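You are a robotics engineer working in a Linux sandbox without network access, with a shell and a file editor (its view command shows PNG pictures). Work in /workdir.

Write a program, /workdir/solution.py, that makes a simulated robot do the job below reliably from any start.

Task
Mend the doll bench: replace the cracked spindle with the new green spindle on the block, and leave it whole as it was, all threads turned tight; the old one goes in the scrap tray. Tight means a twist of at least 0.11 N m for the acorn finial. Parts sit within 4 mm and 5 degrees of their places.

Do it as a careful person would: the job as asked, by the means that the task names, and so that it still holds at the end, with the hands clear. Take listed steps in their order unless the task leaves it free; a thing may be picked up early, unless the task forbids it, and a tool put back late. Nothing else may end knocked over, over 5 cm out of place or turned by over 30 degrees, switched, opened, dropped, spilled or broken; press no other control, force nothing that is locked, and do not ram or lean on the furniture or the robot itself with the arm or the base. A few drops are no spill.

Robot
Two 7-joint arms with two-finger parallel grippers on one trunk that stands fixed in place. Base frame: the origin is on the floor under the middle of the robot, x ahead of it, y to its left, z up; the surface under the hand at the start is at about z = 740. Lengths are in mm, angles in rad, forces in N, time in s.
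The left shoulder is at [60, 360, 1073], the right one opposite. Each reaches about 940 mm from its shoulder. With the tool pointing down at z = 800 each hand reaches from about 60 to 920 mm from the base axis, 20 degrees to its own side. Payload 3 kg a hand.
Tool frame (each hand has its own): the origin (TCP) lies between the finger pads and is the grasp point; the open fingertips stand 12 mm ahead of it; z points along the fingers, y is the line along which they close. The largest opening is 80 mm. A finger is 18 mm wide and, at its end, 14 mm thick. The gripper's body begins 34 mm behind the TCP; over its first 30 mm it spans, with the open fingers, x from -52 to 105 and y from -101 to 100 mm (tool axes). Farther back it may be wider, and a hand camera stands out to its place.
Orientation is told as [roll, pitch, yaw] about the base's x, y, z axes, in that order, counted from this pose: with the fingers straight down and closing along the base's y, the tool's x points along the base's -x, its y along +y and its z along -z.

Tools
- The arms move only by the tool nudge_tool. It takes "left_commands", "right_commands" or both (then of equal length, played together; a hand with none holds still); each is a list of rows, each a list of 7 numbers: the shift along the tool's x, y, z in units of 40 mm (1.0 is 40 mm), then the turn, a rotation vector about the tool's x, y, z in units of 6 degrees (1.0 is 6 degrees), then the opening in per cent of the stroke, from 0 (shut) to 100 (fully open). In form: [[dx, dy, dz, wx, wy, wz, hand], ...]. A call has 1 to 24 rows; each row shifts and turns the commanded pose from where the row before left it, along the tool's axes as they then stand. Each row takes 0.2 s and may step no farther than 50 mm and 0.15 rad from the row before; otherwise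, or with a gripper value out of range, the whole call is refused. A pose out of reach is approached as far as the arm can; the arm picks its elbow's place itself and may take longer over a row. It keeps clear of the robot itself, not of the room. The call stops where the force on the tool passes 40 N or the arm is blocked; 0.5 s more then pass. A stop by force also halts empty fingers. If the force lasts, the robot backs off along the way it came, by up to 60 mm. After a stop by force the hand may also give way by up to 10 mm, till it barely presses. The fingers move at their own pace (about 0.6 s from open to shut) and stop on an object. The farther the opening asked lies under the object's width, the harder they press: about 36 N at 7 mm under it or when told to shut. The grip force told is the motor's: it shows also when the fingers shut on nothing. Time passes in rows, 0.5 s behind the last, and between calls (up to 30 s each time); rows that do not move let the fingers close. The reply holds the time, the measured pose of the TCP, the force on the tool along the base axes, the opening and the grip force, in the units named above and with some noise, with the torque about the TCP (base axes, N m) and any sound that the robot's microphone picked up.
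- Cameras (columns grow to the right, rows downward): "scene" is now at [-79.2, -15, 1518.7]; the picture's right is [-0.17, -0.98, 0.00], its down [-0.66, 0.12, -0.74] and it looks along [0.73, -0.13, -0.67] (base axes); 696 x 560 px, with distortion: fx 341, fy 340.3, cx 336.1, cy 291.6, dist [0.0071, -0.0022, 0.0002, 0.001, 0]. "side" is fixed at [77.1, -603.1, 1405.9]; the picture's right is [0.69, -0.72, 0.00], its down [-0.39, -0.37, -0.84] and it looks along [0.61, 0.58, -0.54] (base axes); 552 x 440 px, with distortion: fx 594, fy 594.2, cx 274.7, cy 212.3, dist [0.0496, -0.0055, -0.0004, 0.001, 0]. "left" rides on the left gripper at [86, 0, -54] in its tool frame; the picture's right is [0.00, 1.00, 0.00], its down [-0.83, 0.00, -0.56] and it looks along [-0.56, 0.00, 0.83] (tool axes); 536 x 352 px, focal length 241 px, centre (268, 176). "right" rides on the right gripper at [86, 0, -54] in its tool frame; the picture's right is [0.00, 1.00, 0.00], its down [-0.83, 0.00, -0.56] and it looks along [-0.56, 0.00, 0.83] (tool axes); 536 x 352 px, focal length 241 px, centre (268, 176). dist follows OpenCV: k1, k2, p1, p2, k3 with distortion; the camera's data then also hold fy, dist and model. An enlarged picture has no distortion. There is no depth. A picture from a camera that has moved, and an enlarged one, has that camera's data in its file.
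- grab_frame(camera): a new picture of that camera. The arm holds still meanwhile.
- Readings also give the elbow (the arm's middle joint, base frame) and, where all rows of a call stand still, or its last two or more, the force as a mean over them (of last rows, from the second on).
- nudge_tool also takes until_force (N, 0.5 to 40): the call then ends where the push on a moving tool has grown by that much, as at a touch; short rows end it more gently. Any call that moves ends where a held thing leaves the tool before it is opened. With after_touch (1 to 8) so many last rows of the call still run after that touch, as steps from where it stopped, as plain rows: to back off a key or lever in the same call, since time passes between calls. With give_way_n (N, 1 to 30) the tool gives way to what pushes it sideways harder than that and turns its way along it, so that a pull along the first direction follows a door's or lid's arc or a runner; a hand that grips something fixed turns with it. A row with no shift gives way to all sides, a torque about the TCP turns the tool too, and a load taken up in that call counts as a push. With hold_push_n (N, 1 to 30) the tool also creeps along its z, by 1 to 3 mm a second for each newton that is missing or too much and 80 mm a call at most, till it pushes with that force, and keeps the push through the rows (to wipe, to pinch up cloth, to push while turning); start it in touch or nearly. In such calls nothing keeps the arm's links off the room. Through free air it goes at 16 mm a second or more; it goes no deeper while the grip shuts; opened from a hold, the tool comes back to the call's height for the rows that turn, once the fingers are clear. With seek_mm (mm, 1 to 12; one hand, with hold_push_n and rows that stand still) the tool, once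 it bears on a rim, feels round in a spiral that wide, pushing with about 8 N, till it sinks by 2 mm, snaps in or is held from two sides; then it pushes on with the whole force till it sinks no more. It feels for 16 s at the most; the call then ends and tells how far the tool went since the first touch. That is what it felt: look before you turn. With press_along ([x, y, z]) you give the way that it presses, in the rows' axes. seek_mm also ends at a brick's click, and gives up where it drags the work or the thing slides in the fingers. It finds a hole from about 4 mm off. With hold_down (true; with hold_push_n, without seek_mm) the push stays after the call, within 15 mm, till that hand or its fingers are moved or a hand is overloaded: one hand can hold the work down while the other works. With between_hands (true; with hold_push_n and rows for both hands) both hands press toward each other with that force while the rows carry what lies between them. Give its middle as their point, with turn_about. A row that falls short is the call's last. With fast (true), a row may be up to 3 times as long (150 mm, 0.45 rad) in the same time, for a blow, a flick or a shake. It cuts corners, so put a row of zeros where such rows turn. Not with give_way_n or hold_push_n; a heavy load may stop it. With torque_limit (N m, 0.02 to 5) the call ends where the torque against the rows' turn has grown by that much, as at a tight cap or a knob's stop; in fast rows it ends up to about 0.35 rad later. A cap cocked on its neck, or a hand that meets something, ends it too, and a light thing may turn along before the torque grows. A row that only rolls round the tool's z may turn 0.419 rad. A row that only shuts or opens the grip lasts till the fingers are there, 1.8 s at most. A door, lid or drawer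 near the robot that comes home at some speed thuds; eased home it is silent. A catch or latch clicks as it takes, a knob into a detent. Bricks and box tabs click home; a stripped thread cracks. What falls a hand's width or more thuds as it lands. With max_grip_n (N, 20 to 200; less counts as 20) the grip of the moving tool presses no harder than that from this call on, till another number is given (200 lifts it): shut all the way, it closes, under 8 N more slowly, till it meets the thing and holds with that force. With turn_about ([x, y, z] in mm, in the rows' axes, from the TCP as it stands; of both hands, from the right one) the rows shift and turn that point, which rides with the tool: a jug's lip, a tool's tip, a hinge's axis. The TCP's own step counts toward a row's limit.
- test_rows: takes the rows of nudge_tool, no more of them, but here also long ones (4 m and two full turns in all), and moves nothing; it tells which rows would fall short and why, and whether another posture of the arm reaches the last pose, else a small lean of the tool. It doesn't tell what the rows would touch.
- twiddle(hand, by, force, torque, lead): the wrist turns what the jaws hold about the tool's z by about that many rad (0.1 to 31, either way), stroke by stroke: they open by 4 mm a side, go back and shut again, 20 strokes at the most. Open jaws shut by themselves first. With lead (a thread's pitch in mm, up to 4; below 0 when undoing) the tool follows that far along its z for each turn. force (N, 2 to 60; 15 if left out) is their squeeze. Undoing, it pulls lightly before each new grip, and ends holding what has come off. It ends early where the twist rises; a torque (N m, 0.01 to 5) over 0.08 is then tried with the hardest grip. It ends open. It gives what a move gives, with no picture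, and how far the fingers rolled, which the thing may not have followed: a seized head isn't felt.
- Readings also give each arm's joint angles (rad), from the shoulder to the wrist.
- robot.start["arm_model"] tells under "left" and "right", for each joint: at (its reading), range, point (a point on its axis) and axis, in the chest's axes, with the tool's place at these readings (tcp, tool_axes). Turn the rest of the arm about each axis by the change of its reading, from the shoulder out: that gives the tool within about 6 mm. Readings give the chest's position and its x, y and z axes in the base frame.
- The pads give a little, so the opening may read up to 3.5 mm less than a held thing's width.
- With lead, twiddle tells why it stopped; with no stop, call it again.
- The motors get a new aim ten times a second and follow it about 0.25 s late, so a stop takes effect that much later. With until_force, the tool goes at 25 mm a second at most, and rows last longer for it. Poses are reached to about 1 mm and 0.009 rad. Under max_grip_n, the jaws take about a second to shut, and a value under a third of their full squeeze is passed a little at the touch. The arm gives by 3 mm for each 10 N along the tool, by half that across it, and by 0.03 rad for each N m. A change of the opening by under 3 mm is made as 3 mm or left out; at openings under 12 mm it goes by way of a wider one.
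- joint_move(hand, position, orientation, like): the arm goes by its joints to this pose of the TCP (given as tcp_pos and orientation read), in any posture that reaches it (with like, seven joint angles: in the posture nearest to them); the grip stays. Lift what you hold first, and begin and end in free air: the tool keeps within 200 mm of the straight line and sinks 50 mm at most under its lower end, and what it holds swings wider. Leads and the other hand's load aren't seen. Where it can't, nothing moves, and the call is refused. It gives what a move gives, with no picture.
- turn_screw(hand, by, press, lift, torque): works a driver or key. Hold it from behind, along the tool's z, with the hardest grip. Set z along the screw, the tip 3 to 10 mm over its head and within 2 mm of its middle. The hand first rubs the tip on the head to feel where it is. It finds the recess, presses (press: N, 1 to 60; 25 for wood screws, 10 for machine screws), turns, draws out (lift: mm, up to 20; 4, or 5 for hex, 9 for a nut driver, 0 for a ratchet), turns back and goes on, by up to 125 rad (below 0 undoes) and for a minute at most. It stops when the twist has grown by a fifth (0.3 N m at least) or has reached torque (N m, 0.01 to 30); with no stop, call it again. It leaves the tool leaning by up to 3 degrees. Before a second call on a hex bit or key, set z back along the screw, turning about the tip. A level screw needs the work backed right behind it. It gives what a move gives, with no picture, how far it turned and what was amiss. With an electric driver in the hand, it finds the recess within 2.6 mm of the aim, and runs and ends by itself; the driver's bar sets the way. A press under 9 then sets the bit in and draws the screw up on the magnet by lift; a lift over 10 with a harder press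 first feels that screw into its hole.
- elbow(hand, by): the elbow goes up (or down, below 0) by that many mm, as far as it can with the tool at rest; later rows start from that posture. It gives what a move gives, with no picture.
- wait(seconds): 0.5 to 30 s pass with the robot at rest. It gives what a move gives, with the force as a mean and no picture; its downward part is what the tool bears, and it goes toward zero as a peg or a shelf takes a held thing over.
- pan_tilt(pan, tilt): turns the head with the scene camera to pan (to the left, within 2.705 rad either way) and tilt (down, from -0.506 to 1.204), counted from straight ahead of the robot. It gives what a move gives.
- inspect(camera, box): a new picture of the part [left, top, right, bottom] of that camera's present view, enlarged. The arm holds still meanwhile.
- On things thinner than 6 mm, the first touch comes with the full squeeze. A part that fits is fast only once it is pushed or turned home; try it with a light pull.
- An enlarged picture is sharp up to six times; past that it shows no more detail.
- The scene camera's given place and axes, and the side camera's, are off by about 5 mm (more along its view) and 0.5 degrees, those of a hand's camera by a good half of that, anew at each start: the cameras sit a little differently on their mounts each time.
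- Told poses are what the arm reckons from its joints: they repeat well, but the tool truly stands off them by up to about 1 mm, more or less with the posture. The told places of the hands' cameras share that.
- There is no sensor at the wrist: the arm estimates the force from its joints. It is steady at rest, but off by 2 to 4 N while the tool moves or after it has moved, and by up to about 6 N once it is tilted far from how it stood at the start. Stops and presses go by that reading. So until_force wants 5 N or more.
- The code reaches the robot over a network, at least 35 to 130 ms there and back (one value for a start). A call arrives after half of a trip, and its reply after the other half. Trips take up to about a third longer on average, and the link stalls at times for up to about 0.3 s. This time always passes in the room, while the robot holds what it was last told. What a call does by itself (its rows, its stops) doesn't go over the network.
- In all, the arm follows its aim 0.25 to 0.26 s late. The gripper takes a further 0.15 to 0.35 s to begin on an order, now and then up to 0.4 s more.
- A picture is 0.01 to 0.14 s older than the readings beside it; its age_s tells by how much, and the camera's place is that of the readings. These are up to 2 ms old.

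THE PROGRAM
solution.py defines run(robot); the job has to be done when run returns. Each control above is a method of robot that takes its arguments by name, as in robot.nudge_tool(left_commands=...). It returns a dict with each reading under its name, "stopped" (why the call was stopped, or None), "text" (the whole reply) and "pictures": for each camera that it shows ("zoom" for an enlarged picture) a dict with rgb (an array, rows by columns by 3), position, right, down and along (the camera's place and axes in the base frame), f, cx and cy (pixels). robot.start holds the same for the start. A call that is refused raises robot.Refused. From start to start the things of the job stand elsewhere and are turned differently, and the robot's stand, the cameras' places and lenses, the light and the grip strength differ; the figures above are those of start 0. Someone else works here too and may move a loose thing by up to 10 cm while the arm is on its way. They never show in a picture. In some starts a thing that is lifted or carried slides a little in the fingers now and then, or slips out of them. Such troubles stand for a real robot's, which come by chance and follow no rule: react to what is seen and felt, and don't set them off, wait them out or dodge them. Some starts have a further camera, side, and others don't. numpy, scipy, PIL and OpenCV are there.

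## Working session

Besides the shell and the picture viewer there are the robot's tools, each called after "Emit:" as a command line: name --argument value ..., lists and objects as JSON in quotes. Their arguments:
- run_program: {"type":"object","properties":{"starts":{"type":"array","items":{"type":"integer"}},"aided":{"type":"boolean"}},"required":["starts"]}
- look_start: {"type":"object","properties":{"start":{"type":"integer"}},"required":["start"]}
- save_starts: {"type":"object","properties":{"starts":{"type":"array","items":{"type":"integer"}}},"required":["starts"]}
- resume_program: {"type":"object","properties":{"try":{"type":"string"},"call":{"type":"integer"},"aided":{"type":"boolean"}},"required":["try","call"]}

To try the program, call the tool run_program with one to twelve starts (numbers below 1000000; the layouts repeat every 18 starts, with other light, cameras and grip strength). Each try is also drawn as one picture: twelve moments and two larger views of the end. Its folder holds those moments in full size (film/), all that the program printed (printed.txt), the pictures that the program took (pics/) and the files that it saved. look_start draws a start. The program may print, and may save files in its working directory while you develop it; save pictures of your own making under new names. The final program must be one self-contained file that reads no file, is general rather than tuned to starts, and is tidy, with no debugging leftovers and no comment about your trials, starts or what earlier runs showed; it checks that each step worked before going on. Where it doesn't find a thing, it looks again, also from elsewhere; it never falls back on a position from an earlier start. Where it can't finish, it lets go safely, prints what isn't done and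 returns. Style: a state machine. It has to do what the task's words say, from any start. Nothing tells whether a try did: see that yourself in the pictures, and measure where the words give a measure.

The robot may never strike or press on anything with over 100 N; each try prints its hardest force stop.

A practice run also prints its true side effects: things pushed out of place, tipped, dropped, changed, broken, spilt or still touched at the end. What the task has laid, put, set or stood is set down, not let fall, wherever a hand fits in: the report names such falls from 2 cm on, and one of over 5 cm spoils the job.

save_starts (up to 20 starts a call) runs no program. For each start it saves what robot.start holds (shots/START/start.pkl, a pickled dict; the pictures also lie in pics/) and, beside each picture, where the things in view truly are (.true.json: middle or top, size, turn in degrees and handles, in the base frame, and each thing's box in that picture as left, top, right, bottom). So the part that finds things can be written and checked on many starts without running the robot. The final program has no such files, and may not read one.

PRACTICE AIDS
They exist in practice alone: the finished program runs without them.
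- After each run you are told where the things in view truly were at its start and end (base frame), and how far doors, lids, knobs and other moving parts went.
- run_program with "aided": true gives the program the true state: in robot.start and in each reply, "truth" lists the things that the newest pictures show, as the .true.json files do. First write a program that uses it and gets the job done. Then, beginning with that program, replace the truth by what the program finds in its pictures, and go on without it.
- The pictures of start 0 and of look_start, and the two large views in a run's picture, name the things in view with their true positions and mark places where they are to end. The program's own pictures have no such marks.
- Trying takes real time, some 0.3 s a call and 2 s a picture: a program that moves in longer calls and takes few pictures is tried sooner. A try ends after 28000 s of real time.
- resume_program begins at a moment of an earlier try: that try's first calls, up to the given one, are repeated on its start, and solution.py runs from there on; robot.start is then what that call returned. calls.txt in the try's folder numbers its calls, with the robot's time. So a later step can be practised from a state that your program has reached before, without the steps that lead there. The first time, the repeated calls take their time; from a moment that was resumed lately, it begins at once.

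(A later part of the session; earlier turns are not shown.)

```bash
cd /workdir && cat dev/src/p1_shapes.py dev/src/p2_vision.py
```

```text
"""Mend the doll bench: swap its cracked spindle for the new one and build it up again.

One hand, the worker, handles all parts. The other, the holder, presses the seat onto the
table wherever the worker pulls or twists. Things are found by fitting their outlines to
pictures, and moves are checked against a model of the arms and of what is on the table.
Lengths are in mm, angles in rad, forces in N; a pose is a 4 x 4 matrix in the base frame.
"""
import enum
import itertools
from collections import Counter, namedtuple

import cv2
import numpy as np
from scipy import ndimage
from scipy.spatial.transform import Rotation

TABLE_Z = 740.0
UP = np.array([0.0, 0.0, 1.0])
DEG = np.pi / 180


# ------------------------------------------------------------------------------ geometry

def pose(place=(0, 0, 0), axes=None):
    result = np.eye(4)
    result[:3, 3] = place
    if axes is not None:
        result[:3, :3] = axes
    return result


def turn(axis, angle):
    return pose(axes=Rotation.from_euler(axis, angle).as_matrix())


def nudged(twist):
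    """The pose that shifts by twist[:3] and turns by the rotation vector twist[3:]."""
    return pose(twist[:3], Rotation.from_rotvec(twist[3:]).as_matrix())


def apply(where, points):
    return np.asarray(points, float) @ where[:3, :3].T + where[:3, 3]


def heading(vector):
    return float(np.arctan2(vector[1], vector[0]))


def level(angle):
    return np.array([np.cos(angle), np.sin(angle), 0.0])


def wrapped(angle):
    return (angle + np.pi) % (2 * np.pi) - np.pi


def gap(a, b):
    """How far apart two poses are, and the angle between them."""
    between = np.linalg.inv(a) @ b
    return np.linalg.norm(between[:3, 3]), Rotation.from_matrix(between[:3, :3]).magnitude()


def raised(where, height):
    return pose(UP * height) @ where


def at_height(where, z):
    return raised(where, z - where[2, 3])


def footing(where):
    """The level pose on the table under this one."""
    return pose((*where[:2, 3], TABLE_Z)) @ turn("z", heading(where[:3, 1]) - np.pi / 2)


def rest_of(where):
    """The pose as seen from its footing."""
    return np.linalg.inv(footing(where)) @ where


def stands(where):
    return where[2, 2] > 0.9


# -------------------------------------------------------------------------------- shapes
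# A shape is a list of convex solids. Its origin is the middle of its foot, z points up and
# x runs along it. The bench's origin is under the middle of its back; its seat is at -y.

GREEN, YELLOW, GREY, PALE, PLAIN, HIDDEN = range(1, 7)
Solid = namedtuple("Solid", "corners colour")


def block(xs, ys, zs, colour):
    return Solid(np.array(list(itertools.product(xs, ys, zs)), float), colour)


def lathe(profile, colour, x=0.0, y=0.0):
    """A turned piece from its (height, radius) pairs."""
    ring = np.array([level(a) for a in np.arange(16) * np.pi / 8]) * 1.01
    return Solid(np.vstack([ring * radius + (x, y, z) for z, radius in profile]), colour)


def placed(shape, where):
    return [Solid(apply(where, solid.corners), solid.colour) for solid in shape]


SEAT_Z = 75.0
POST_XS = (-88.0, 88.0)
SPINDLE_XS = (-51.0, -17.0, 17.0, 51.0)
SPINDLE_Z, RAIL_Z, CREST_Z, ACORN_Z = 63.0, 161.0, 173.0, 191.0
TENON_TOP, STUD_TOP = 189.0, 201.0      # of the posts
SPINDLE_LENGTH = 108.0
SPINDLE_GRIP_Z = 76.0                   # the palm is just clear of the spindle's tip
THREAD_TURNS = 6.0
THREAD_PITCH = 1.0

SEAT_TOP = block((-102, 102), (-77, 12), (SEAT_Z, SEAT_Z), GREEN)
FRAME = [block((-105, 105), (-80, 15), (57, SEAT_Z), GREEN)]
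for post_x in POST_XS:
    FRAME += [lathe([(SEAT_Z, 6.8), (96, 8), (101.5, 6.3)], GREEN, post_x),
              lathe([(101.5, 6.3), (108.5, 8), (RAIL_Z - 0.1, 7.1)], GREEN, post_x),
              lathe([(RAIL_Z, 4), (CREST_Z - 0.1, 4)], PLAIN, post_x),
              lathe([(CREST_Z, 4), (TENON_TOP, 4)], PLAIN, post_x),
              lathe([(TENON_TOP, 3), (200, 3), (STUD_TOP, 2)], PLAIN, post_x)]
    FRAME += [lathe([(0, 9), (57, 11)], HIDDEN, post_x, y) for y in (0, -66)]

SPINDLE = [lathe([(0, 4.2), (11.9, 4.4)], PLAIN),
           lathe([(12, 6.2), (29, 6.7), (36, 5.4)], GREEN),
           lathe([(36, 5.4), (40.5, 6.4), (45, 5.4)], GREEN),
           lathe([(45, 5.4), (63, 5.8), (97, 4.6)], GREEN),
           lathe([(97, 3.2), (103, 3.2), (SPINDLE_LENGTH, 0.8)], PLAIN)]
RAIL = [block((-103, 103), (-11, 11), (0, 12), GREEN)]
CREST = [block((-103, 103), (-9, 9), (0, 18), YELLOW),
         Solid(np.array([(66 * np.cos(a), y, 18 + 22 * np.sin(a))
                         for a in np.linspace(0, np.pi, 17) for y in (-7.2, 7.2)]), YELLOW)]
ACORN = [lathe([(0, 8.3), (4, 11.3), (14.5, 12), (21.5, 9.5), (27, 4.3), (30.6, 2)], GREEN)]
TRAY = [Solid(np.array([(x * (72 + 8 * np.cos(a)), y * (47 + 8 * np.sin(a)), z)
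                        for x, y, z in itertools.product((-1, 1), (-1, 1), (0, 32))
                        for a in (0, np.pi / 4, np.pi / 2)]), GREY)]
TRAY_SIZE = np.array([80, 55])      # half its length and width
TRAY_FLOOR = 4.0
STAND_Z = 24.0
STAND = [block((-27, 83), (-30, 30), (0, STAND_Z), PALE)]   # its origin is under the new spindle
IN_STAND = pose((0, 0, 12))

UPRIGHT = np.eye(4)     # the ways a part rests; the foot of one that lies points along x
LYING = pose((SPINDLE_LENGTH / 2, 0, 7.6)) @ turn("y", -91.8 * DEG)
ACORN_LYING = pose((14.4, 0, 16.2)) @ turn("y", -110 * DEG)
CREST_LYING = pose((0, 20, 9)) @ turn("x", 90 * DEG)


def bounds(shape):
    """The low and high corners of a box round each solid."""
    return np.array([[solid.corners.min(0), solid.corners.max(0)] for solid in shape])


def skin(shape):
    """Points spread along the edges of those boxes."""
    points = []
    for low, high in bounds(shape):
        counts = np.ceil((high - low) / 15).astype(int) + 1
        cells = np.indices(counts).reshape(3, -1).T
        on_edge = ((cells == 0) | (cells == counts - 1)).sum(1) >= 2
        points.append(low + (high - low) * cells[on_edge] / (counts - 1))
    points = np.vstack(points)
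    return points[np.unique(np.rint(points / 9), axis=0, return_index=True)[1]]


def finger_solids(width):
    """The two fingers at this opening, in the tool frame and a little too large."""
    sections = [(13, 10, -0.5, 15.5), (-7, 10.5, -0.5, 17), (-40, 13, 5, 32)]
    return [Solid(np.array([(sx * x, side * (width / 2 + y), z) for z, x, *ys in pair
                            for y in ys for sx in (-1, 1)], float), HIDDEN)
            for side in (-1, 1) for pair in (sections[:2], sections[1:])]


# -------------------------------------------------------------------------------- vision

Fit = namedtuple("Fit", "pose support count")
ON_TABLE = (60, 60, 0, 0, 0, 0.8)       # how far a fit may shift and turn, in the shape's axes
ROUND_ON_TABLE = (60, 60, 0, 0, 0, 0)
CAMERA_PLAY = (3, 3, 4, 0.006, 0.006, 0.006)
WORKTOP = block((480, 900), (-550, 450), (TABLE_Z - 1, TABLE_Z), PLAIN)
BALL_CORNERS = np.array([c for c in itertools.product((-1, 0, 1), repeat=3) if any(c)], float)
BALL_CORNERS *= 1.15 / np.linalg.norm(BALL_CORNERS, axis=1, keepdims=True)


def ramp(value, low, high):
    return np.clip((value - low) / (high - low), 0, 1).astype(np.float32)


def sample(image, pixels):
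    """The image's values at these (x, y) places, 0 outside it."""
    return ndimage.map_coordinates(image, [pixels[..., 1], pixels[..., 0]], order=1)


def told_pose(picture):
    axes = np.column_stack([picture[key] for key in ("right", "down", "along")])
    return pose(picture["position"], axes)


class Camera:
    """A camera, with what is known of how it sits differently from the way it is told."""

    def __init__(self, name, picture, carrier=np.eye(4)):
        self.name = name
        self.mount = np.linalg.inv(carrier) @ told_pose(picture)
        self.focal, self.centre = picture["f"], np.array([picture["cx"], picture["cy"]])
        self.size = np.array(picture["rgb"].shape[1::-1])
        self.error = np.zeros(6)

    def box(self, points, carrier=np.eye(4)):
        """The part of the picture that shows these points."""
        local = apply(np.linalg.inv(carrier @ self.mount), points)
        pixels = local[:, :2] / np.maximum(local[:, 2:], 10) * self.focal + self.centre
        low = np.clip(pixels.min(0), 0, self.size - 61)
        return [int(x) for x in (*low, *np.clip(pixels.max(0), low + 60, self.size - 1))]


class View:
    """A picture, sorted by colours, with the depth at which the robot's own parts cover it."""

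    def __init__(self, camera, picture, fingers, balls):
        self.camera = camera
        self.told = told_pose(picture)
        self.focal = picture["f"]
        self.centre = np.array([picture["cx"], picture["cy"]]) - 0.5
        rgb = picture["rgb"].astype(np.float32)
        self.size = np.array(rgb.shape[1::-1])
        self.cover = np.where(self.draw(fingers)[0] > 0, 0, np.inf)
        for middle, radius in balls:
            depth = apply(np.linalg.inv(self.pose), middle)[2] - radius
            inside = self.draw([Solid(middle + radius * BALL_CORNERS, HIDDEN)])[0] > 0
            self.cover[inside] = np.minimum(self.cover[inside], depth)
        self.cover = ndimage.minimum_filter(self.cover, 5)
        self.masked = self.cover < np.inf

        r, g, b = cv2.split(cv2.GaussianBlur(rgb, (0, 0), 0.6))
        self.tint = {GREEN: g - r, YELLOW: (r + g) / 2 - b, GREY: b - r, PALE: r - b}
        r, g, b = np.log(r + 8), np.log(g + 8), np.log(b + 8)
        green = ramp(g - np.maximum(r, b), 0.1, 0.26)
        yellow = np.minimum(ramp(np.minimum(r, g) - b, 0.55, 0.85), ramp(r - g, -0.15, -0.05))
        warmth = cv2.GaussianBlur(r - b, (0, 0), 1.0)
        dull = (green + yellow < 0.3) & ~self.masked
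        table = dull & (self.draw([WORKTOP])[0] > 0)
        table |= np.sum(table) < 500
        warmth -= np.percentile(warmth[table], 70, method="nearest")
        light = g - np.median(g[table & (abs(warmth) < 0.06)])
        grey = ramp(-warmth, 0.1, 0.26) * ramp(-light, -0.25, -0.05) * (1 - green)
        pale = ramp(warmth, 0.05, 0.17) * (1 - green) * (1 - yellow)
        self.light = light
        self.match = {GREEN: green, YELLOW: yellow, GREY: grey, PALE: pale}
        self.wood = dull & (abs(warmth) + 0.2 * np.maximum(light, 0) < 0.13)

    @property
    def pose(self):
        return self.told @ nudged(self.camera.error)

    def pixels(self, local):
        return local[..., :2] / np.maximum(local[..., 2:], 1.0) * self.focal + self.centre

    def project(self, points):
        return self.pixels(apply(np.linalg.inv(self.pose), points))

    def lookup(self, image, pixels, outside):
        x, y = np.moveaxis(np.rint(pixels).astype(int), -1, 0)
        inside = (x >= 0) & (y >= 0) & (x < self.size[0]) & (y < self.size[1])
        return np.where(inside, image[y * inside, x * inside], outside)

    def draw(self, solids):
        """An image of the solids' colours, the highest on top, and their rims in camera axes."""
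        inverse = np.linalg.inv(self.pose)
        labels = np.zeros(self.size[::-1], np.uint8)
        rims = [None] * len(solids)
        for i in np.argsort([solid.corners[:, 2].max() for solid in solids], kind="stable"):
            local = apply(inverse, solids[i].corners)
            ahead, behind = local[local[:, 2] >= 10], local[local[:, 2] < 10]
            if len(ahead) < 3:
                continue
            share = (ahead[:, None, 2:] - 10) / (ahead[:, None, 2:] - behind[:, 2:])
            cuts = ahead[:, None] + share * (behind - ahead[:, None])
            local = np.vstack([ahead, cuts.reshape(-1, 3)])
            pixels = self.pixels(local).astype(np.float32)
            hull = cv2.convexHull(pixels, returnPoints=False)[:, 0]
            cv2.fillConvexPoly(labels, np.rint(pixels[hull] * 8).astype(np.int32),
                               solids[i].colour, shift=3)
            rims[i] = local[hull]
        return labels, rims

    def taken_by(self, solids):
        """The pixels on or next to these solids."""
        return ndimage.maximum_filter(self.draw(solids)[0], 5) > 0

    def overlap(self, solids, others):
        """Pixels that both the solids and their patch of colour cover, and that either does."""
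        colour = min(solid.colour for solid in solids)
        free = ~self.taken_by(others) & ~self.masked
        drawn, seen = self.draw(solids)[0] == colour, (self.match[colour] > 0.5) & free
        patches, _ = ndimage.label(seen)
        seen = np.isin(patches, patches[drawn & seen])
        seen = ndimage.binary_dilation(seen) & free
        return np.sum(drawn & seen), np.sum(drawn & free | seen) + 0.15 * np.sum(drawn & ~free)

    def darkest(self, solids, others):
        """How much darker the darkest spot on the solids is than what lies round it."""
        inside = (self.draw(solids)[0] > 0) & ~self.taken_by(others) & ~self.masked
        inside = ndimage.binary_erosion(inside, iterations=3)
        size = int(0.4 * np.sqrt(inside.sum())) | 1
        dips = ndimage.grey_closing(self.light, size) - self.light
        return ndimage.uniform_filter(dips, 3)[inside].max(initial=0)

    def outline(self, solids, others):
        """Points on the colour edges that the solids should show, with normals and colours."""
        labels, rims = self.draw(solids + others)
        shown = [(rim, solid.colour) for rim, solid in zip(rims, solids)
                 if rim is not None and solid.colour != HIDDEN]
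        if not shown:
            return np.zeros((0, 3)), np.zeros((0, 2)), np.zeros(0, int)
        starts = np.vstack([rim for rim, _ in shown])
        ends = np.vstack([np.roll(rim, -1, 0) for rim, _ in shown])
        colours = np.concatenate([np.full(len(rim), colour) for rim, colour in shown])
        steps = self.pixels(ends) - self.pixels(starts)
        lengths = np.linalg.norm(steps, axis=1) + 1e-9
        total = np.cumsum(lengths)
        along = np.arange(0.5, total[-1], np.clip(total[-1] / 400, 1.5, 4))
        edge = np.searchsorted(total, along)
        share = (1 - (total[edge] - along) / lengths[edge])[:, None]
        near, far = (1 - share) / starts[edge, 2:], share / ends[edge, 2:]
        points = (starts[edge] * near + ends[edge] * far) / (near + far)
        normals = steps[edge, ::-1] * (1, -1) / lengths[edge, None]
        colours = colours[edge]
        pixels = self.pixels(points)
        inner = self.lookup(labels, pixels - 1.2 * normals, HIDDEN)
        outer = self.lookup(labels, pixels + 2.2 * normals, HIDDEN)
        plain = colours == PLAIN
        keep = (inner == colours) & (outer != colours) & (outer != HIDDEN)
        keep &= ~plain | (outer == GREEN) | (outer == YELLOW)
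        keep &= points[:, 2] < self.lookup(self.cover, pixels, 0)
        normals[plain] *= -1
        return points[keep], normals[keep], np.where(plain, outer, colours)[keep]

    def relief(self, solids, shifts, within):
        """For each shift of the solids, the share of their outline where the brightness changes."""
        points, normals, _ = self.outline(solids, [])
        pixels = self.project(apply(self.pose, points) + shifts[:, None])
        x, y = (self.lookup(ndimage.gaussian_filter(self.light, 1, order), pixels, 0)
                for order in ((0, 1), (1, 0)))
        nx, ny = normals.T
        across = abs(x * nx + y * ny) - abs(x * ny - y * nx)
        counted = self.lookup(within & ~self.masked, pixels, False)
        return (ramp(across, 0.005, 0.025) * counted).sum(1) / ((0.7 * counted + 0.3).sum(1) + 1)

    def edges(self, pixels, normals, colours, reach):
        """How far along each normal the picture's edge lies, and how clear it is (0 to 1)."""
        offsets = np.arange(-reach - 3, reach + 3.1, 0.5)
        lines = pixels[:, None] + normals[:, None] * offsets[:, None]
        match, tint = np.zeros((2,) + lines.shape[:2])
        for colour in np.unique(colours):
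            rows = colours == colour
            match[rows] = sample(self.match[colour], lines[rows])
            tint[rows] = sample(self.tint[colour], lines[rows])
        smooth = ndimage.uniform_filter1d(match, 3, axis=1)
        drop = smooth[:, 3:-9] - smooth[:, 9:-3]
        best = np.argmax(drop * (1 - 0.4 * abs(offsets[6:-6]) / reach), axis=1)
        rows = np.arange(len(best))
        window = best[:, None] + np.arange(2, 11)
        slope = np.maximum(-np.gradient(tint, axis=1)[rows[:, None], window], 1e-6) ** 2
        return (slope * offsets[window]).sum(1) / slope.sum(1), ramp(drop[rows, best], 0.2, 0.6)


def fit(shape, start, views, play, others=(), reach=12, calibrate=()):
    """Moves the shape, and the cameras to calibrate, till its outline lies on the pictures'."""
    play = np.concatenate([play] + [CAMERA_PLAY] * len(calibrate)) + 1e-9
    state = np.concatenate([np.zeros(6)] + [camera.error for camera in calibrate])
    reaches = [r for r in (30, 20, 12, 8, 5) if r <= reach] + [3, 3, 3]
    for reach in reaches:
        where = start @ nudged(state[:6])
        slopes, misses, weights = [], [], []
        for view in views:
            points, normals, colours = view.outline(placed(shape, where), list(others))
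            miss, weight = view.edges(view.pixels(points), normals, colours, reach)
            pull = np.column_stack([normals, -(normals * points[:, :2]).sum(1) / points[:, 2]])
            pull *= view.focal / points[:, 2:]
            to_shape = np.linalg.inv(where) @ view.pose
            own_pull = pull @ to_shape[:3, :3].T
            slope = np.zeros((len(points), len(state)))
            slope[:, :6] = np.hstack([own_pull, np.cross(apply(to_shape, points), own_pull)])
            if view.camera in calibrate:
                first = 6 + 6 * calibrate.index(view.camera)
                slope[:, first:first + 6] = -np.hstack([pull, np.cross(points, pull)])
            slopes.append(slope)
            misses.append(miss)
            weights.append(weight)
        slope, miss, weight = np.vstack(slopes) * play, np.hstack(misses), np.hstack(weights)
        left = miss
        for scale in (0.6, 0.4, 0.25, 0.2):
            weighed = slope.T * weight / (1 + (left / (scale * reach)) ** 2) / 2
            step = np.linalg.solve(weighed @ slope + np.eye(len(state)),
                                   weighed @ miss - state / play)
            left = miss - slope @ step
        state += step * play
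        for i, camera in enumerate(calibrate):
            camera.error = state[6 + 6 * i:12 + 6 * i].copy()
    agree = weight * (abs(left) < 1.5)
    leverage = np.column_stack([np.ones(len(left)), abs(slope[:, :6][:, play[:6] > 10])])
    support = np.min(agree @ leverage / (leverage.sum(0) + 1e-9))
    return Fit(start @ nudged(state[:6]), float(support), len(left))


def candidates(shape, views, spots, others, count=6):
    """The likeliest poses of a shape on these spots of the table."""
    solids = [solid for solid in shape if solid.colour < PLAIN]
    random = np.random.default_rng(0)
    core, colours = [], []
    for solid in solids:
        number = int(np.clip(np.ptp(solid.corners, axis=0).max() / 8, 2, 20))
        core.append(random.dirichlet(np.full(len(solid.corners), 2 / len(solid.corners)), number)
                    @ solid.corners)
        colours += [solid.colour] * number
    core, colours = np.vstack(core), np.array(colours)
    corners = np.vstack([solid.corners for solid in solids])
    low, high = corners.min(0) - 16, corners.max(0) + 16
    shares = [(x, y, 0.5) for x in np.linspace(0, 1, 5) for y in np.linspace(0, 1, 5)
              if {x, y} & {0, 1}]
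    halo = low + np.array(shares) * (high - low)
    anchor = core[np.argmin(np.linalg.norm(core[:, :2], axis=1))]

    maps = []
    for view in views:
        unseen = view.taken_by(others) | view.masked
        match = {c: ndimage.maximum_filter(view.match[c], 3) for c in set(colours)}
        match[0] = np.maximum.reduce(list(match.values()))
        maps.append({c: np.where(unseen, np.nan, image) for c, image in match.items()})

    def shows(points, colour):
        values = np.array([view.lookup(match[colour], view.project(points), np.nan)
                           for view, match in zip(views, maps)])
        axes = (0,) + tuple(range(2, values.ndim))
        return np.nansum(values, axes) / (np.isfinite(values).sum(axes) + 0.1 * values[0, 0].size)

    if len(spots):
        spots = spots[shows(spots + anchor * UP, 0) > 0.45]
    if not len(spots):
        return []
    size = np.ptp(corners[:, :2], axis=0).max()
    yaws = np.arange(0, 360, 6 if size > 50 else 360) * DEG
    scores = np.zeros((len(spots), len(yaws)))
    for k, yaw in enumerate(yaws):
        for colour in set(colours):
            points = apply(turn("z", yaw), core[colours == colour])
            scores[:, k] += shows(spots[:, None] + points, colour) / len(set(colours))
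        scores[:, k] -= 0.7 * shows(spots[:, None] + apply(turn("z", yaw), halo), 0)
    found = []
    while len(found) < count and scores.max() > 0.2:
        i, k = np.unravel_index(scores.argmax(), scores.shape)
        found.append(pose(spots[i]) @ turn("z", yaws[k]))
        close = np.linalg.norm(spots - spots[i], axis=1) < 25
        scores[np.ix_(close, abs(wrapped(yaws - yaws[k])) < 0.5)] = 0
    return found


def find(shape, views, spots, others):
    """Fits of a shape to whatever looks like it on these spots of the table."""
    fits = [fit(shape, guess, views, ON_TABLE, others, reach=8)
            for guess in candidates(shape, views, spots, others)]
    return [result for result in fits if result.count >= 15]


class TableMap:
    """Where the table is bare, and how far any point is from unknown things on it or from walls."""

    CELL = 10.0
    CORNER = np.array([250.0, -850.0, TABLE_Z])
    SHAPE = (100, 170, 40)
    STEEPEST, TALLEST = 2.7, 280.0      # of what is taken to rise behind the bare table

    def __init__(self, views, known):
        cells = np.stack([*np.indices(self.SHAPE[:2]), np.zeros(self.SHAPE[:2])], -1)
        cells = cells * self.CELL + self.CORNER
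        seen, bare, covered = np.zeros((3,) + self.SHAPE[:2])
        for view in views:
            pixels = view.project(cells)
            taken = view.taken_by(known)
            open_to_view = view.lookup(~taken & ~view.masked, pixels, False)
            seen += open_to_view
            bare += open_to_view & view.lookup(view.wood, pixels, False)
            covered += view.lookup(taken, pixels, False)
        top = np.where(seen > 0, bare > 0.4 * seen, covered > 0)
        top |= ndimage.binary_closing(top, np.ones((3, 3))) & (covered > 0)
        blobs, count = ndimage.label(~top)
        top |= (np.bincount(blobs.ravel(), minlength=count + 1) < 10)[blobs]
        blobs, _ = ndimage.label(ndimage.binary_opening(top, np.ones((3, 3))))
        self.top = blobs == 1 + np.bincount(blobs.ravel(), minlength=2)[1:].argmax()
        self.spots = cells[self.top][:, :2]
        self.walls = self.spots[:, 1].min() - 5, self.spots[:, 1].max() + 5
        self.shore = ndimage.distance_transform_edt(self.top) * self.CELL

        rows = np.arange(self.SHAPE[0])[:, None]
        front = np.median(self.top.argmax(0)[self.top.any(0)])
        last_bare = np.maximum.accumulate(np.where(self.top, rows, front + 3), axis=0)
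        self.heights = np.clip((rows - last_bare) * self.CELL * self.STEEPEST, 0, self.TALLEST)
        empty = np.arange(self.SHAPE[2]) * self.CELL >= self.heights[..., None]
        self.distances = (ndimage.distance_transform_edt(empty) - 0.5) * self.CELL

    def index(self, points):
        return np.moveaxis((np.asarray(points) - self.CORNER) / self.CELL, -1, 0)

    def inland(self, points):
        """How far these points lie within the bare table."""
        return ndimage.map_coordinates(self.shore, self.index(points)[:2], order=1)

    def distance(self, points):
        cells, y = self.index(points), points[..., 1]
        things = ndimage.map_coordinates(self.distances, cells, order=1, mode="nearest")
        return np.minimum.reduce([things, y - self.walls[0], self.walls[1] - y])
```

```bash
cd /workdir && cat dev/src/p5_room.py; cat dev/fin.py; cat dev/vt.py; ls runs | tail -30
```

```text
# -------------------------------------------------------------- the things and their room

HOVER = 62.0    # the height over a grasp at which a hand stops to look


def lean_of(grasp):
    """How far a part in this grasp leans on the table when the hand tilts all it can there."""
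    tilt, extra = tilt_of(grasp), 19 * DEG * (grasp[2, 3] > 60)
    return tilt - np.clip(tilt, -29 * DEG - extra, 46 * DEG + extra)


def sideways(grip):
    """Tells whether the jaws hold a part by its foot and its top."""
    return abs(grip[1, 2]) > 0.7


def awkwardness(grasp):
    return abs(grasp[0, 3]) / 5 + 12 * abs(tilt_of(grasp)) + 90 * abs(lean_of(grasp))


class Thing:
    """Something on the table: its shape, its last known pose and the parts that it carries."""

    def __init__(self, name, shape):
        self.name, self.shape, self.pose = name, shape, None
        self.boxes, self.skin = bounds(shape), skin(shape)
        self.round = bool(np.ptp(self.boxes[..., 0]) < 50)
        self.riders = []
        self.base = None            # the thing that it rides on,
        self.rest = None            # and its pose in that thing's frame

    def members(self):
        return [self] + self.riders

    def solids(self):
        return placed(self.shape, self.pose)

    def whole(self):
        """Its shape with those of its riders."""
        return sum((placed(part.shape, part.rest) for part in self.riders), self.shape)

    def settle(self, where):
        self.pose = where
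        for part in self.riders:
            part.pose = where @ part.rest

    def distance(self, points):
        local = apply(np.linalg.inv(self.pose), points)
        squares = np.full(local.shape[:-1], np.inf)
        for low, high in self.boxes:
            outside = np.maximum(np.maximum(low - local, local - high), 0)
            squares = np.minimum(squares, np.einsum("...i,...i", outside, outside))
        return np.sqrt(squares)


class Part(Thing):
    """A piece of the bench, with its seat there and the way it is gripped."""

    def __init__(self, name, shape, seat, grip_z, width, clear):
        super().__init__(name, shape)
        self.seat = pose(seat)      # its pose in the bench's frame
        self.grip_z = grip_z        # of the grasp point above its foot
        self.width = width          # what the jaws read on it
        self.clear = clear          # the lift that frees it from the bench

    def put_on(self, base, rest=None):
        if self.base:
            self.base.riders.remove(self)
        self.base, self.rest = base, rest
        if base:
            base.riders.append(self)
            self.pose = None if base.pose is None else base.pose @ rest

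    def grasps(self):
        """Tool poses on the upright part, in its own frame."""
        yaws = np.arange(0, 360, 10 if self.round else 180) * DEG
        return [tool_pose(UP * self.grip_z, yaw) for yaw in yaws]

    def lying(self):
        return LYING if self.shape is SPINDLE else ACORN_LYING if self.round else CREST_LYING

    def awkward_grasps(self, rest):
        """Tilted and off-centre ones, to fetch the part out of a tight spot or to stand it up."""
        tilts = np.array([-28, -14, 0, 15, 30, 45] + [55] * (self.shape is ACORN)) * DEG
        heights = 1 + 12 * np.cos(tilts) + 9 * abs(np.sin(tilts))
        if stands(rest):
            xs = [0] if self.round else np.linspace(-94, 94, 9)
            heights += self.grip_z - 13
        else:
            xs = [4] if self.shape is ACORN else (-38, -20, 10, 40) if self.round else (-22, 22)
        yaws = np.arange(0, 360, 15 if self.round and stands(rest) else 180) * DEG
        to_part = UPRIGHT if stands(rest) else np.linalg.inv(self.lying())
        return [to_part @ tool_pose((x, 0, z), yaw, tilt)
                for x in xs for yaw in yaws for z, tilt in zip(heights, tilts)]

    def askew_grasps(self, rest):
        """Those for a part with no room to either side; shutting, the jaws turn it."""
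        xs = [2] if self.shape is ACORN else (-15, 15)
        skews = [30, 45] + [58] * self.round + [74, 90] * (self.shape is ACORN)
        to_part = UPRIGHT if stands(rest) else np.linalg.inv(self.lying())
        return [to_part @ tool_pose((x, 0, 17), yaw * DEG, tilt * DEG)
                for x in xs for skew in skews for yaw in (skew, -skew, 180 + skew, 180 - skew)
                for tilt in (-28, -14, 0, 15, 30, 45)]

    def opening(self, grasp):
        """The jaws' opening on the way to a grasp; it is wide where they close askew."""
        if abs(grasp[2, 1]) > 0.3 or not self.round and abs(grasp[0, 1]) > 0.3:
            return 46 if self.shape is ACORN else 80
        return max(self.width + 17, 30)

    def set_down(self, grip):
        """How the part will rest when set down from this grip, and the tool's pose for that.

        One that can't be brought upright is laid, but a finial that leans rights itself.
        """
        grasp = np.linalg.inv(grip)
        if not lean_of(grasp) and not sideways(grip):
            return UPRIGHT, grasp
        if self.shape is not ACORN:
            return self.lying(), self.lying() @ grasp
        return UPRIGHT, tool_pose(UP * 18, yaw_of(grasp), tilt_of(grasp) - lean_of(grasp))

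    def fallen_rests(self):
        if self.shape is ACORN:
            return [UPRIGHT] + [turn("z", a * DEG) @ ACORN_LYING for a in range(0, 360, 45)]
        return [UPRIGHT] + [LYING] * (self.shape is SPINDLE) + [CREST_LYING] * (self.shape is CREST)


class Room:
    """Tells how much clearance poses of a hand leave, and finds ways between them."""

    def __init__(self, hands, things):
        self.hands, self.things, self.map = hands, things, None

    def standing(self, skip=()):
        held = [hand.load for hand in self.hands]
        return [t for t in self.things if t.pose is not None and t not in held and t not in skip]

    def solids(self, skip=()):
        return [solid for thing in self.standing(skip) for solid in thing.solids()]

    def distance(self, points, skip=()):
        result = self.map.distance(points) if self.map else np.full(points.shape[:-1], 500.0)
        for thing in self.standing(skip):
            result = np.minimum(result, thing.distance(points))
        return result

    def clearance(self, hand, goals, opening=None, touch=(), skip=(), slack=0.12, alone=False,
                  laden=True):
        """For each goal the least gap to anything; far below 0 where it is out of easy reach.

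        Fingers and load may meet the things in touch; those in skip count for nothing.
        """
        goals = np.array(goals)
        joints, slacks = hand.arm.solve(goals)
        middles, radii = hand.balls(joints, goals, opening)
        body, fingers = slice(0, -14), slice(-14, None)
        gaps = [self.distance(middles[:, body], skip) - radii[body],
                middles[:, body, 2] - radii[body] - TABLE_Z + 5,
                self.distance(middles[:, fingers], [*skip, *touch]) - radii[fingers]]
        if hand.load and laden:
            points = apply(hand.grip, hand.load.skin) @ goals[:, :3, :3].transpose(0, 2, 1)
            points += goals[:, None, :3, 3]
            gaps.append(self.distance(points, [*skip, *touch]))
            middles = np.concatenate([middles, points[:, ::3]], 1)
            radii = np.concatenate([radii, np.zeros(points[:, ::3].shape[1])])
        for other in self.hands:
            if other is not hand and not alone:
                gaps += [np.linalg.norm(middles - middle, axis=2) - radii - radius
                         for middle, radius in zip(*other.balls_now())]
        return np.where(slacks > slack, np.hstack(gaps).min(1), 100 * slacks - 200)

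    def access(self, hand, goals, **options):
        """The room that the hand has at each goal and on its way down to it."""
        return np.min([self.clearance(hand, raised(np.array(goals), height), **options)
                       for height in np.linspace(0, HOVER, 4)], axis=0)

    def by_room(self, hand, goals, costs=0, **options):
        """The indices of the goals with room, those with much of it and little turning first."""
        room = self.access(hand, goals, **options)
        now = hand.arm.unwound_yaw(hand.aim)
        turning = np.array([abs(hand.arm.unwound_yaw(goal) - now) for goal in goals])
        order = np.argsort(1.5 * turning + costs - np.minimum(room, 25))
        return order[room[order] >= -2]

    def way(self, hand, goal, opening=None):
        """The corners of the shortest clear way: straight, level, or level with an upright hand."""
        start = hand.aim
        low, high = sorted((start[2, 3], goal[2, 3]))
        heights = [high, low] + [z for z in np.arange(low + 30, 1200, 40) if z < high]
        heights += list(np.arange(high + 30, 1200, 40))
        ways = [[start, goal]]
        for ends in ((start, goal), (hand.arm.upright(start), hand.arm.upright(goal))):
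            ways += [[start, at_height(ends[0], z), at_height(ends[1], z), goal] for z in heights]
        best, most = None, -20
        for way in ways:
            path = sum((hand.arm.between(a, b, 15, 0.15) for a, b in zip(way, way[1:])), [start])
            room = self.clearance(hand, path, opening, slack=0.03)
            wanted = np.full(len(room), 22.0)
            for end, spot in ((0, start), (-1, goal)):
                away = np.linalg.norm((np.array(path) - spot)[:, :2, 3], axis=1)
                wanted = np.minimum(wanted, room[end] - 3 + 0.5 * away)
            lack = (room - wanted).min()
            if lack > most and room.min() > min(2, room[0], room[-1]) - 3.5:
                best, most = way, lack
            if lack >= 0:
                break
        return best

    def travel(self, hand, goal, opening=None):
        way, path = self.way(hand, goal, opening), []
        if way is None:
            raise Setback(f"the {hand.name} hand has no clear way to {goal[:3, 3].round()}")
        for a, b in zip(way, way[1:]):
            if max(gap(a, b)) > 0.01 or b is goal:
                path += path[-1:] + hand.arm.between(a, b, 42, 0.14)
        joints = hand.arm.solve(np.array(path))[0]
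        swings_elbow = np.ptp(joints[:, 4]) > 0.5 and joints[:, 5].min() < 0.9
        count = 4 if swings_elbow else len(path)
        hand.lift_elbow()
        for first in range(0, len(path), count):
            hand.go(path[first:first + count], opening)
            hand.lift_elbow()
"""helpers to replay pictures of final-build runs: fview(run,n,cams,width), survey(run) -> scene,views,cams"""
exec(open('/workdir/dev/off.py').read())
def fpic(run,n):
    f=glob.glob(f'/workdir/runs/{run}/pics/{n:03d}_*.png')[0]; p=json.load(open(f[:-4]+'.json')); p['rgb']=cv2.imread(f)[...,::-1]
    return f.split('_')[-1][:-4],p
MOUNT=pose((86,0,-54),np.array([[0,1,0],[-0.829,0,-0.559],[-0.559,0,0.829]]).T)
def fcams():
    cams={}
    for k in ('left','right','scene'):
        c=cams[k]=object.__new__(Camera); c.error=np.zeros(6); c.name=k
    return cams
def fview(run,n,cams,width=80,name=None):
    k,p=fpic(run,n); k=name or k
    if k=='zoom': k='left' if p['position'][1]>-100 else 'right'
    v=View(cams[k],p,[] if k=='scene' else placed(finger_solids(width),told_pose(p)@np.linalg.inv(MOUNT)),[]); v.rgb=p['rgb']; return v
def picnums(run): return [(int(os.path.basename(f).split('_')[0]),f.split('_')[-1][:-4]) for f in sorted(glob.glob(f'/workdir/runs/{run}/pics/*.png'))]
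def survey(run,study=True):
    cams=fcams(); ns=[x for x in picnums(run) if x[0]]; sc=Scene([],cams['scene']); views=[fview(run,n,cams) for n,_ in ns[:3]]
    sc.search_bench(views); sc.search(sc.tray,views); sc.search(sc.stand,views)
    if study:
        for n,k in ns[3:]:
            if k=='zoom': break
            views.append(fview(run,n,cams,60))
        sc.track(sc.bench,views,12,list(cams.values())); [sc.track(t,views,8) for t in (sc.tray,sc.new)]
    sc.map=TableMap(views,sc.solids())
    return sc,views,cams
import sys,pickle,json,glob,time
import numpy as np,cv2
np.set_printoptions(suppress=True,precision=2,linewidth=170)
import os
src=''.join(open(f).read() for f in sorted(glob.glob('/workdir/dev/src/p*.py')))
exec(compile(src,'sol','exec'),globals())
def whole(acorns=True,crest=True,rail=True,skip=None):
    s=list(FRAME)
    for x in SPINDLE_XS:
        if x!=skip: s+=placed(SPINDLE,pose((x,0,SPINDLE_Z)))
    if rail: s+=placed(RAIL,pose((0,0,RAIL_Z)))
    if crest: s+=placed(CREST,pose((0,0,CREST_Z)))
    if acorns:
        for x in POST_XS: s+=placed(ACORN,pose((x,0,ACORN_Z)))
    return s
def overlay(view,rgb,solids,others=(),s=2):
    im=cv2.resize(np.ascontiguousarray(rgb[...,::-1]),None,fx=s,fy=s,interpolation=cv2.INTER_CUBIC)
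    m=cv2.resize(view.masked.astype(np.uint8),None,fx=s,fy=s,interpolation=cv2.INTER_NEAREST)
    cs,_=cv2.findContours(m,cv2.RETR_LIST,cv2.CHAIN_APPROX_NONE); cv2.drawContours(im,cs,-1,(255,255,0),1)
    if solids:
        p,n,c=view.outline(solids,list(others)); px=view.pixels(p)
        miss,w=view.edges(px,n,c,3)
        for q,mi,wi in zip(px,miss,w):
            cv2.circle(im,tuple(np.rint(((q+0.5)*s-0.5)*8).astype(int)),8,(255,0,255) if wi>0.5 and abs(mi)<1.5 else (0,0,255),-1,cv2.LINE_AA,3)
    return im
def grid(ims,cols):
    h=max(i.shape[0] for i in ims); w=max(i.shape[1] for i in ims)
    ims=[np.pad(i,((0,h-i.shape[0]),(0,w-i.shape[1]),(0,0))) for i in ims]
    while len(ims)%cols: ims.append(ims[0]*0)
    return np.vstack([np.hstack(ims[i:i+cols]) for i in range(0,len(ims),cols)])
def tpose(t,off=(0,0,0)):
    return pose(t['centre'])@turn('z',t['yaw']*DEG)@pose(off)
def shot_truth(s):
    th={}
    for f in glob.glob(f'/workdir/shots/{s}/pics/*.true.json'):
        for t in json.load(open(f))['things']:
            if 'centre' in t: th[(t['name'],tuple(t['centre']))]=t
    return list(th.values())
def xyyaw(T): return np.array([T[0,3],T[1,3],heading(T[:3,0])/DEG])
066_start1040
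066_start1041
066_start1042
066_start1043
066_start1044
066_start1045
067_start1046
067_start1047
067_start1048
067_start1049
067_start1050
067_start1051
067_start1052
067_start1053
067_start1054
067_start1055
067_start1056
067_start1057
068_start1058
068_start1059
068_start1060
068_start1061
068_start1062
068_start1063
068_start1064
068_start1065
068_start1066
068_start1067
068_start1068
068_start1069
```

```bash
cd /workdir && cat runs/068_start1063/printed.txt | head -20; ls runs/068_start1063/ runs/068_start1063/film; ls runs/068_start1063/pics | grep png | head -80 | tr '\n' ' '; cat dev/mont.py; cat dev/off.py | head -40
```

```text
Trying to take off the finials, the crest board and the rail: the right hand was stopped: stopped in row 8 (right hand): the held thing left the tool; the commanded pose is now the measured one.
Trying to fetch a part that has gone astray: the rail doesn't stand as it was left.
Trying to fetch a part that has gone astray: the rail doesn't stand as it was left.
Trying to fetch a part that has gone astray: the rail doesn't stand as it was left.
Trying to fetch a part that has gone astray: the rail doesn't stand as it was left.
Trying to fetch a part that has gone astray: the rail doesn't stand as it was left.
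Trying to fetch a part that has gone astray: the rail doesn't stand as it was left.
Trying to fetch a part that has gone astray: the rail doesn't stand as it was left.
Trying to fetch a part that has gone astray: the rail doesn't stand as it was left.
Trying to fetch a part that has gone astray: the rail doesn't stand as it was left.
Trying to fetch a part that has gone astray: the rail doesn't stand as it was left.
Trying to fetch a part that has gone astray: the rail doesn't stand as it was left.
Trying to fetch a part that has gone astray: the rail doesn't stand as it was left.
Trying to fetch a part that has gone astray: the rail doesn't stand as it was left.
Trying to fetch a part that has gone astray: the rail doesn't stand as it was left.
Trying to fetch a part that has gone astray: the rail doesn't stand as it was left.
Trying to fetch a part that has gone astray: the rail doesn't stand as it was left.
Trying to fetch a part that has gone astray: the rail doesn't stand as it was left.
Trying to fetch a part that has gone astray: the rail doesn't stand as it was left.
Trying to fetch a part that has gone astray: the rail doesn't stand as it was left.
runs/068_start1063/:
calls.txt
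film
film.png
pics
printed.txt
solution.py

runs/068_start1063/film:
00_0s.png
01_54s.png
02_109s.png
03_156s.png
04_246s.png
05_382s.png
06_533s.png
07_616s.png
08_692s.png
09_797s.png
10_951s.png
11_1094s.png
000_left.png 000_right.png 000_scene.png 000_side.png 003_left.png 004_right.png 005_scene.png 013_right.png 016_right.png 018_right.png 021_right.png 023_zoom.png 026_right.png 037_right.png 045_right.png 054_right.png 095_right.png 103_right.png 109_right.png 114_right.png 146_right.png 155_right.png 160_right.png 162_right.png 169_right.png 175_right.png 178_right.png 199_left.png 200_right.png 201_scene.png 202_zoom.png 203_zoom.png 210_zoom.png 222_right.png 229_left.png 230_right.png 231_scene.png 232_zoom.png 233_zoom.png 241_zoom.png 250_right.png 256_left.png 257_right.png 258_scene.png 259_zoom.png 260_zoom.png 266_zoom.png 274_right.png 282_left.png 283_right.png 284_scene.png 285_zoom.png 286_zoom.png 293_zoom.png 304_right.png 312_left.png 313_right.png 314_scene.png 315_zoom.png 316_zoom.png 322_zoom.png 331_right.png 340_left.png 341_right.png 342_scene.png 343_zoom.png 344_zoom.png 351_zoom.png 361_right.png 370_left.png 371_right.png 372_scene.png 373_zoom.png 374_zoom.png 381_zoom.png 392_right.png 401_left.png 402_right.png 403_scene.png 404_zoom.png import sys,glob,cv2,numpy as np
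run=glob.glob(f'/workdir/runs/{sys.argv[1]}*')[0]
ims=[]
for n in sys.argv[2:]:
    for f in sorted(glob.glob(f'{run}/pics/{int(n):03d}_*.png')):
        im=cv2.imread(f); s=min(640/im.shape[1],420/im.shape[0]); im=cv2.resize(im,None,fx=s,fy=s,interpolation=cv2.INTER_AREA)
        c=np.zeros((420,640,3),np.uint8); c[:im.shape[0],:im.shape[1]]=im[:420,:640]; cv2.putText(c,f.split('/')[-1],(5,18),0,0.6,(0,0,255),2); ims.append(c)
while len(ims)%2: ims.append(ims[0]*0)
cv2.imwrite('/workdir/pics/show.png',np.vstack([np.hstack(ims[i:i+2]) for i in range(0,len(ims),2)]))
exec(open('/workdir/dev/vt.py').read())
import builtins
_dbg=open('/workdir/dev/debug.py').read()
import zlib,base64
exec(_dbg[_dbg.index('def load(blob'):_dbg.index('def wrap(name')])
import re
def state(run,n=None):
    fs=sorted(glob.glob(f'/workdir/runs/{run}/s*.bin')); f=fs[-1] if n is None else f'/workdir/runs/{run}/s{n:04d}.bin'
    job=load(open(f,'rb').read(),None); n=int(f[-8:-4])
    rd=job.hands[0].readings
    for h in job.hands:
        ls=[l for l in open(f'/workdir/runs/{run}/log.txt') if re.match(r'  \d+ \w+ '+h.name[0]+' t',l) and int(l.split()[0])<=n]
        q=json.loads(re.search(r' q(\[.*?\])',ls[-1]).group(1))
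        rd[h.name+'_joint angles']=q; rd[h.name+'_gripper_width']=float(re.search(r' w([\d.]+)',ls[-1]).group(1)); rd[h.name+'_tcp_pos']=h.aim[:3,3]
        rd[h.name+'_orientation']=Rotation.from_matrix(h.aim[:3,:3]*(-1,1,-1)).as_euler('xyz')
    return job
def first(s): return os.path.basename(glob.glob(f'/workdir/runs/01[678]_start{s}')[0])
def plan_image(job,extra=(),k=0.45):
    m=job.scene.map; x0,x1,y0,y1=330,1130,-700,500
    im=np.zeros((int((x1-x0)*k),int((y1-y0)*k),3),np.uint8)
    X,Y=np.meshgrid(x1-np.arange(im.shape[0])/k,y1-np.arange(im.shape[1])/k,indexing='ij')
    i=np.clip(np.rint((X-250)/10).astype(int),0,99); j=np.clip(np.rint((Y+850)/10).astype(int),0,169)
    im[:]=np.where(m.top[i,j][...,None],(150,190,220),(60,60,60)); im[...,0]+=(m.heights[i,j]/280*190).astype(np.uint8)*(~m.top[i,j])
    def px(p): return np.rint(np.column_stack([(y1-p[:,1])*k,(x1-p[:,0])*k])).astype(np.int32)
    col={GREEN:(0,150,0),YELLOW:(0,230,230),GREY:(120,110,110),PALE:(200,230,250),PLAIN:(0,0,0),HIDDEN:(0,0,0)}
    for s in sorted(job.scene.solids(),key=lambda s:s.corners[:,2].max()): cv2.fillConvexPoly(im,cv2.convexHull(px(s.corners)),col[s.colour])
    for sol,c in extra:
        for s in sol: cv2.polylines(im,[cv2.convexHull(px(s.corners))],True,c,1)
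    return im
def rec_view(run,n,job):
    r=pickle.load(open(f'/workdir/runs/{run}/v{n:04d}.pkl','rb')); p=dict(r['picture']); p['rgb']=cv2.imdecode(p['rgb'],1)
    cam=object.__new__(Camera); cam.error=r['error']; sc=job.scene
    v=View(cam,p,placed(finger_solids(r['fingers'][0]),r['fingers'][1]) if r['fingers'] else [],r['balls'])
    for t,(name,ps,base,rest) in zip(sc.things,r['things']): t.pose=ps; t.riders=[]
    for t,(name,ps,base,rest) in zip(sc.things,r['things']):
        if isinstance(t,Part):
            t.base=None if base is None else sc.things[base]; t.rest=rest
            if t.base: t.base.riders.append(t)
    for h,(l,g,b,ps) in zip(job.hands,r['loads']):
        h.load=None if l is None else sc.things[l]; h.grip=g; h.bias=b; h.aim=ps
```

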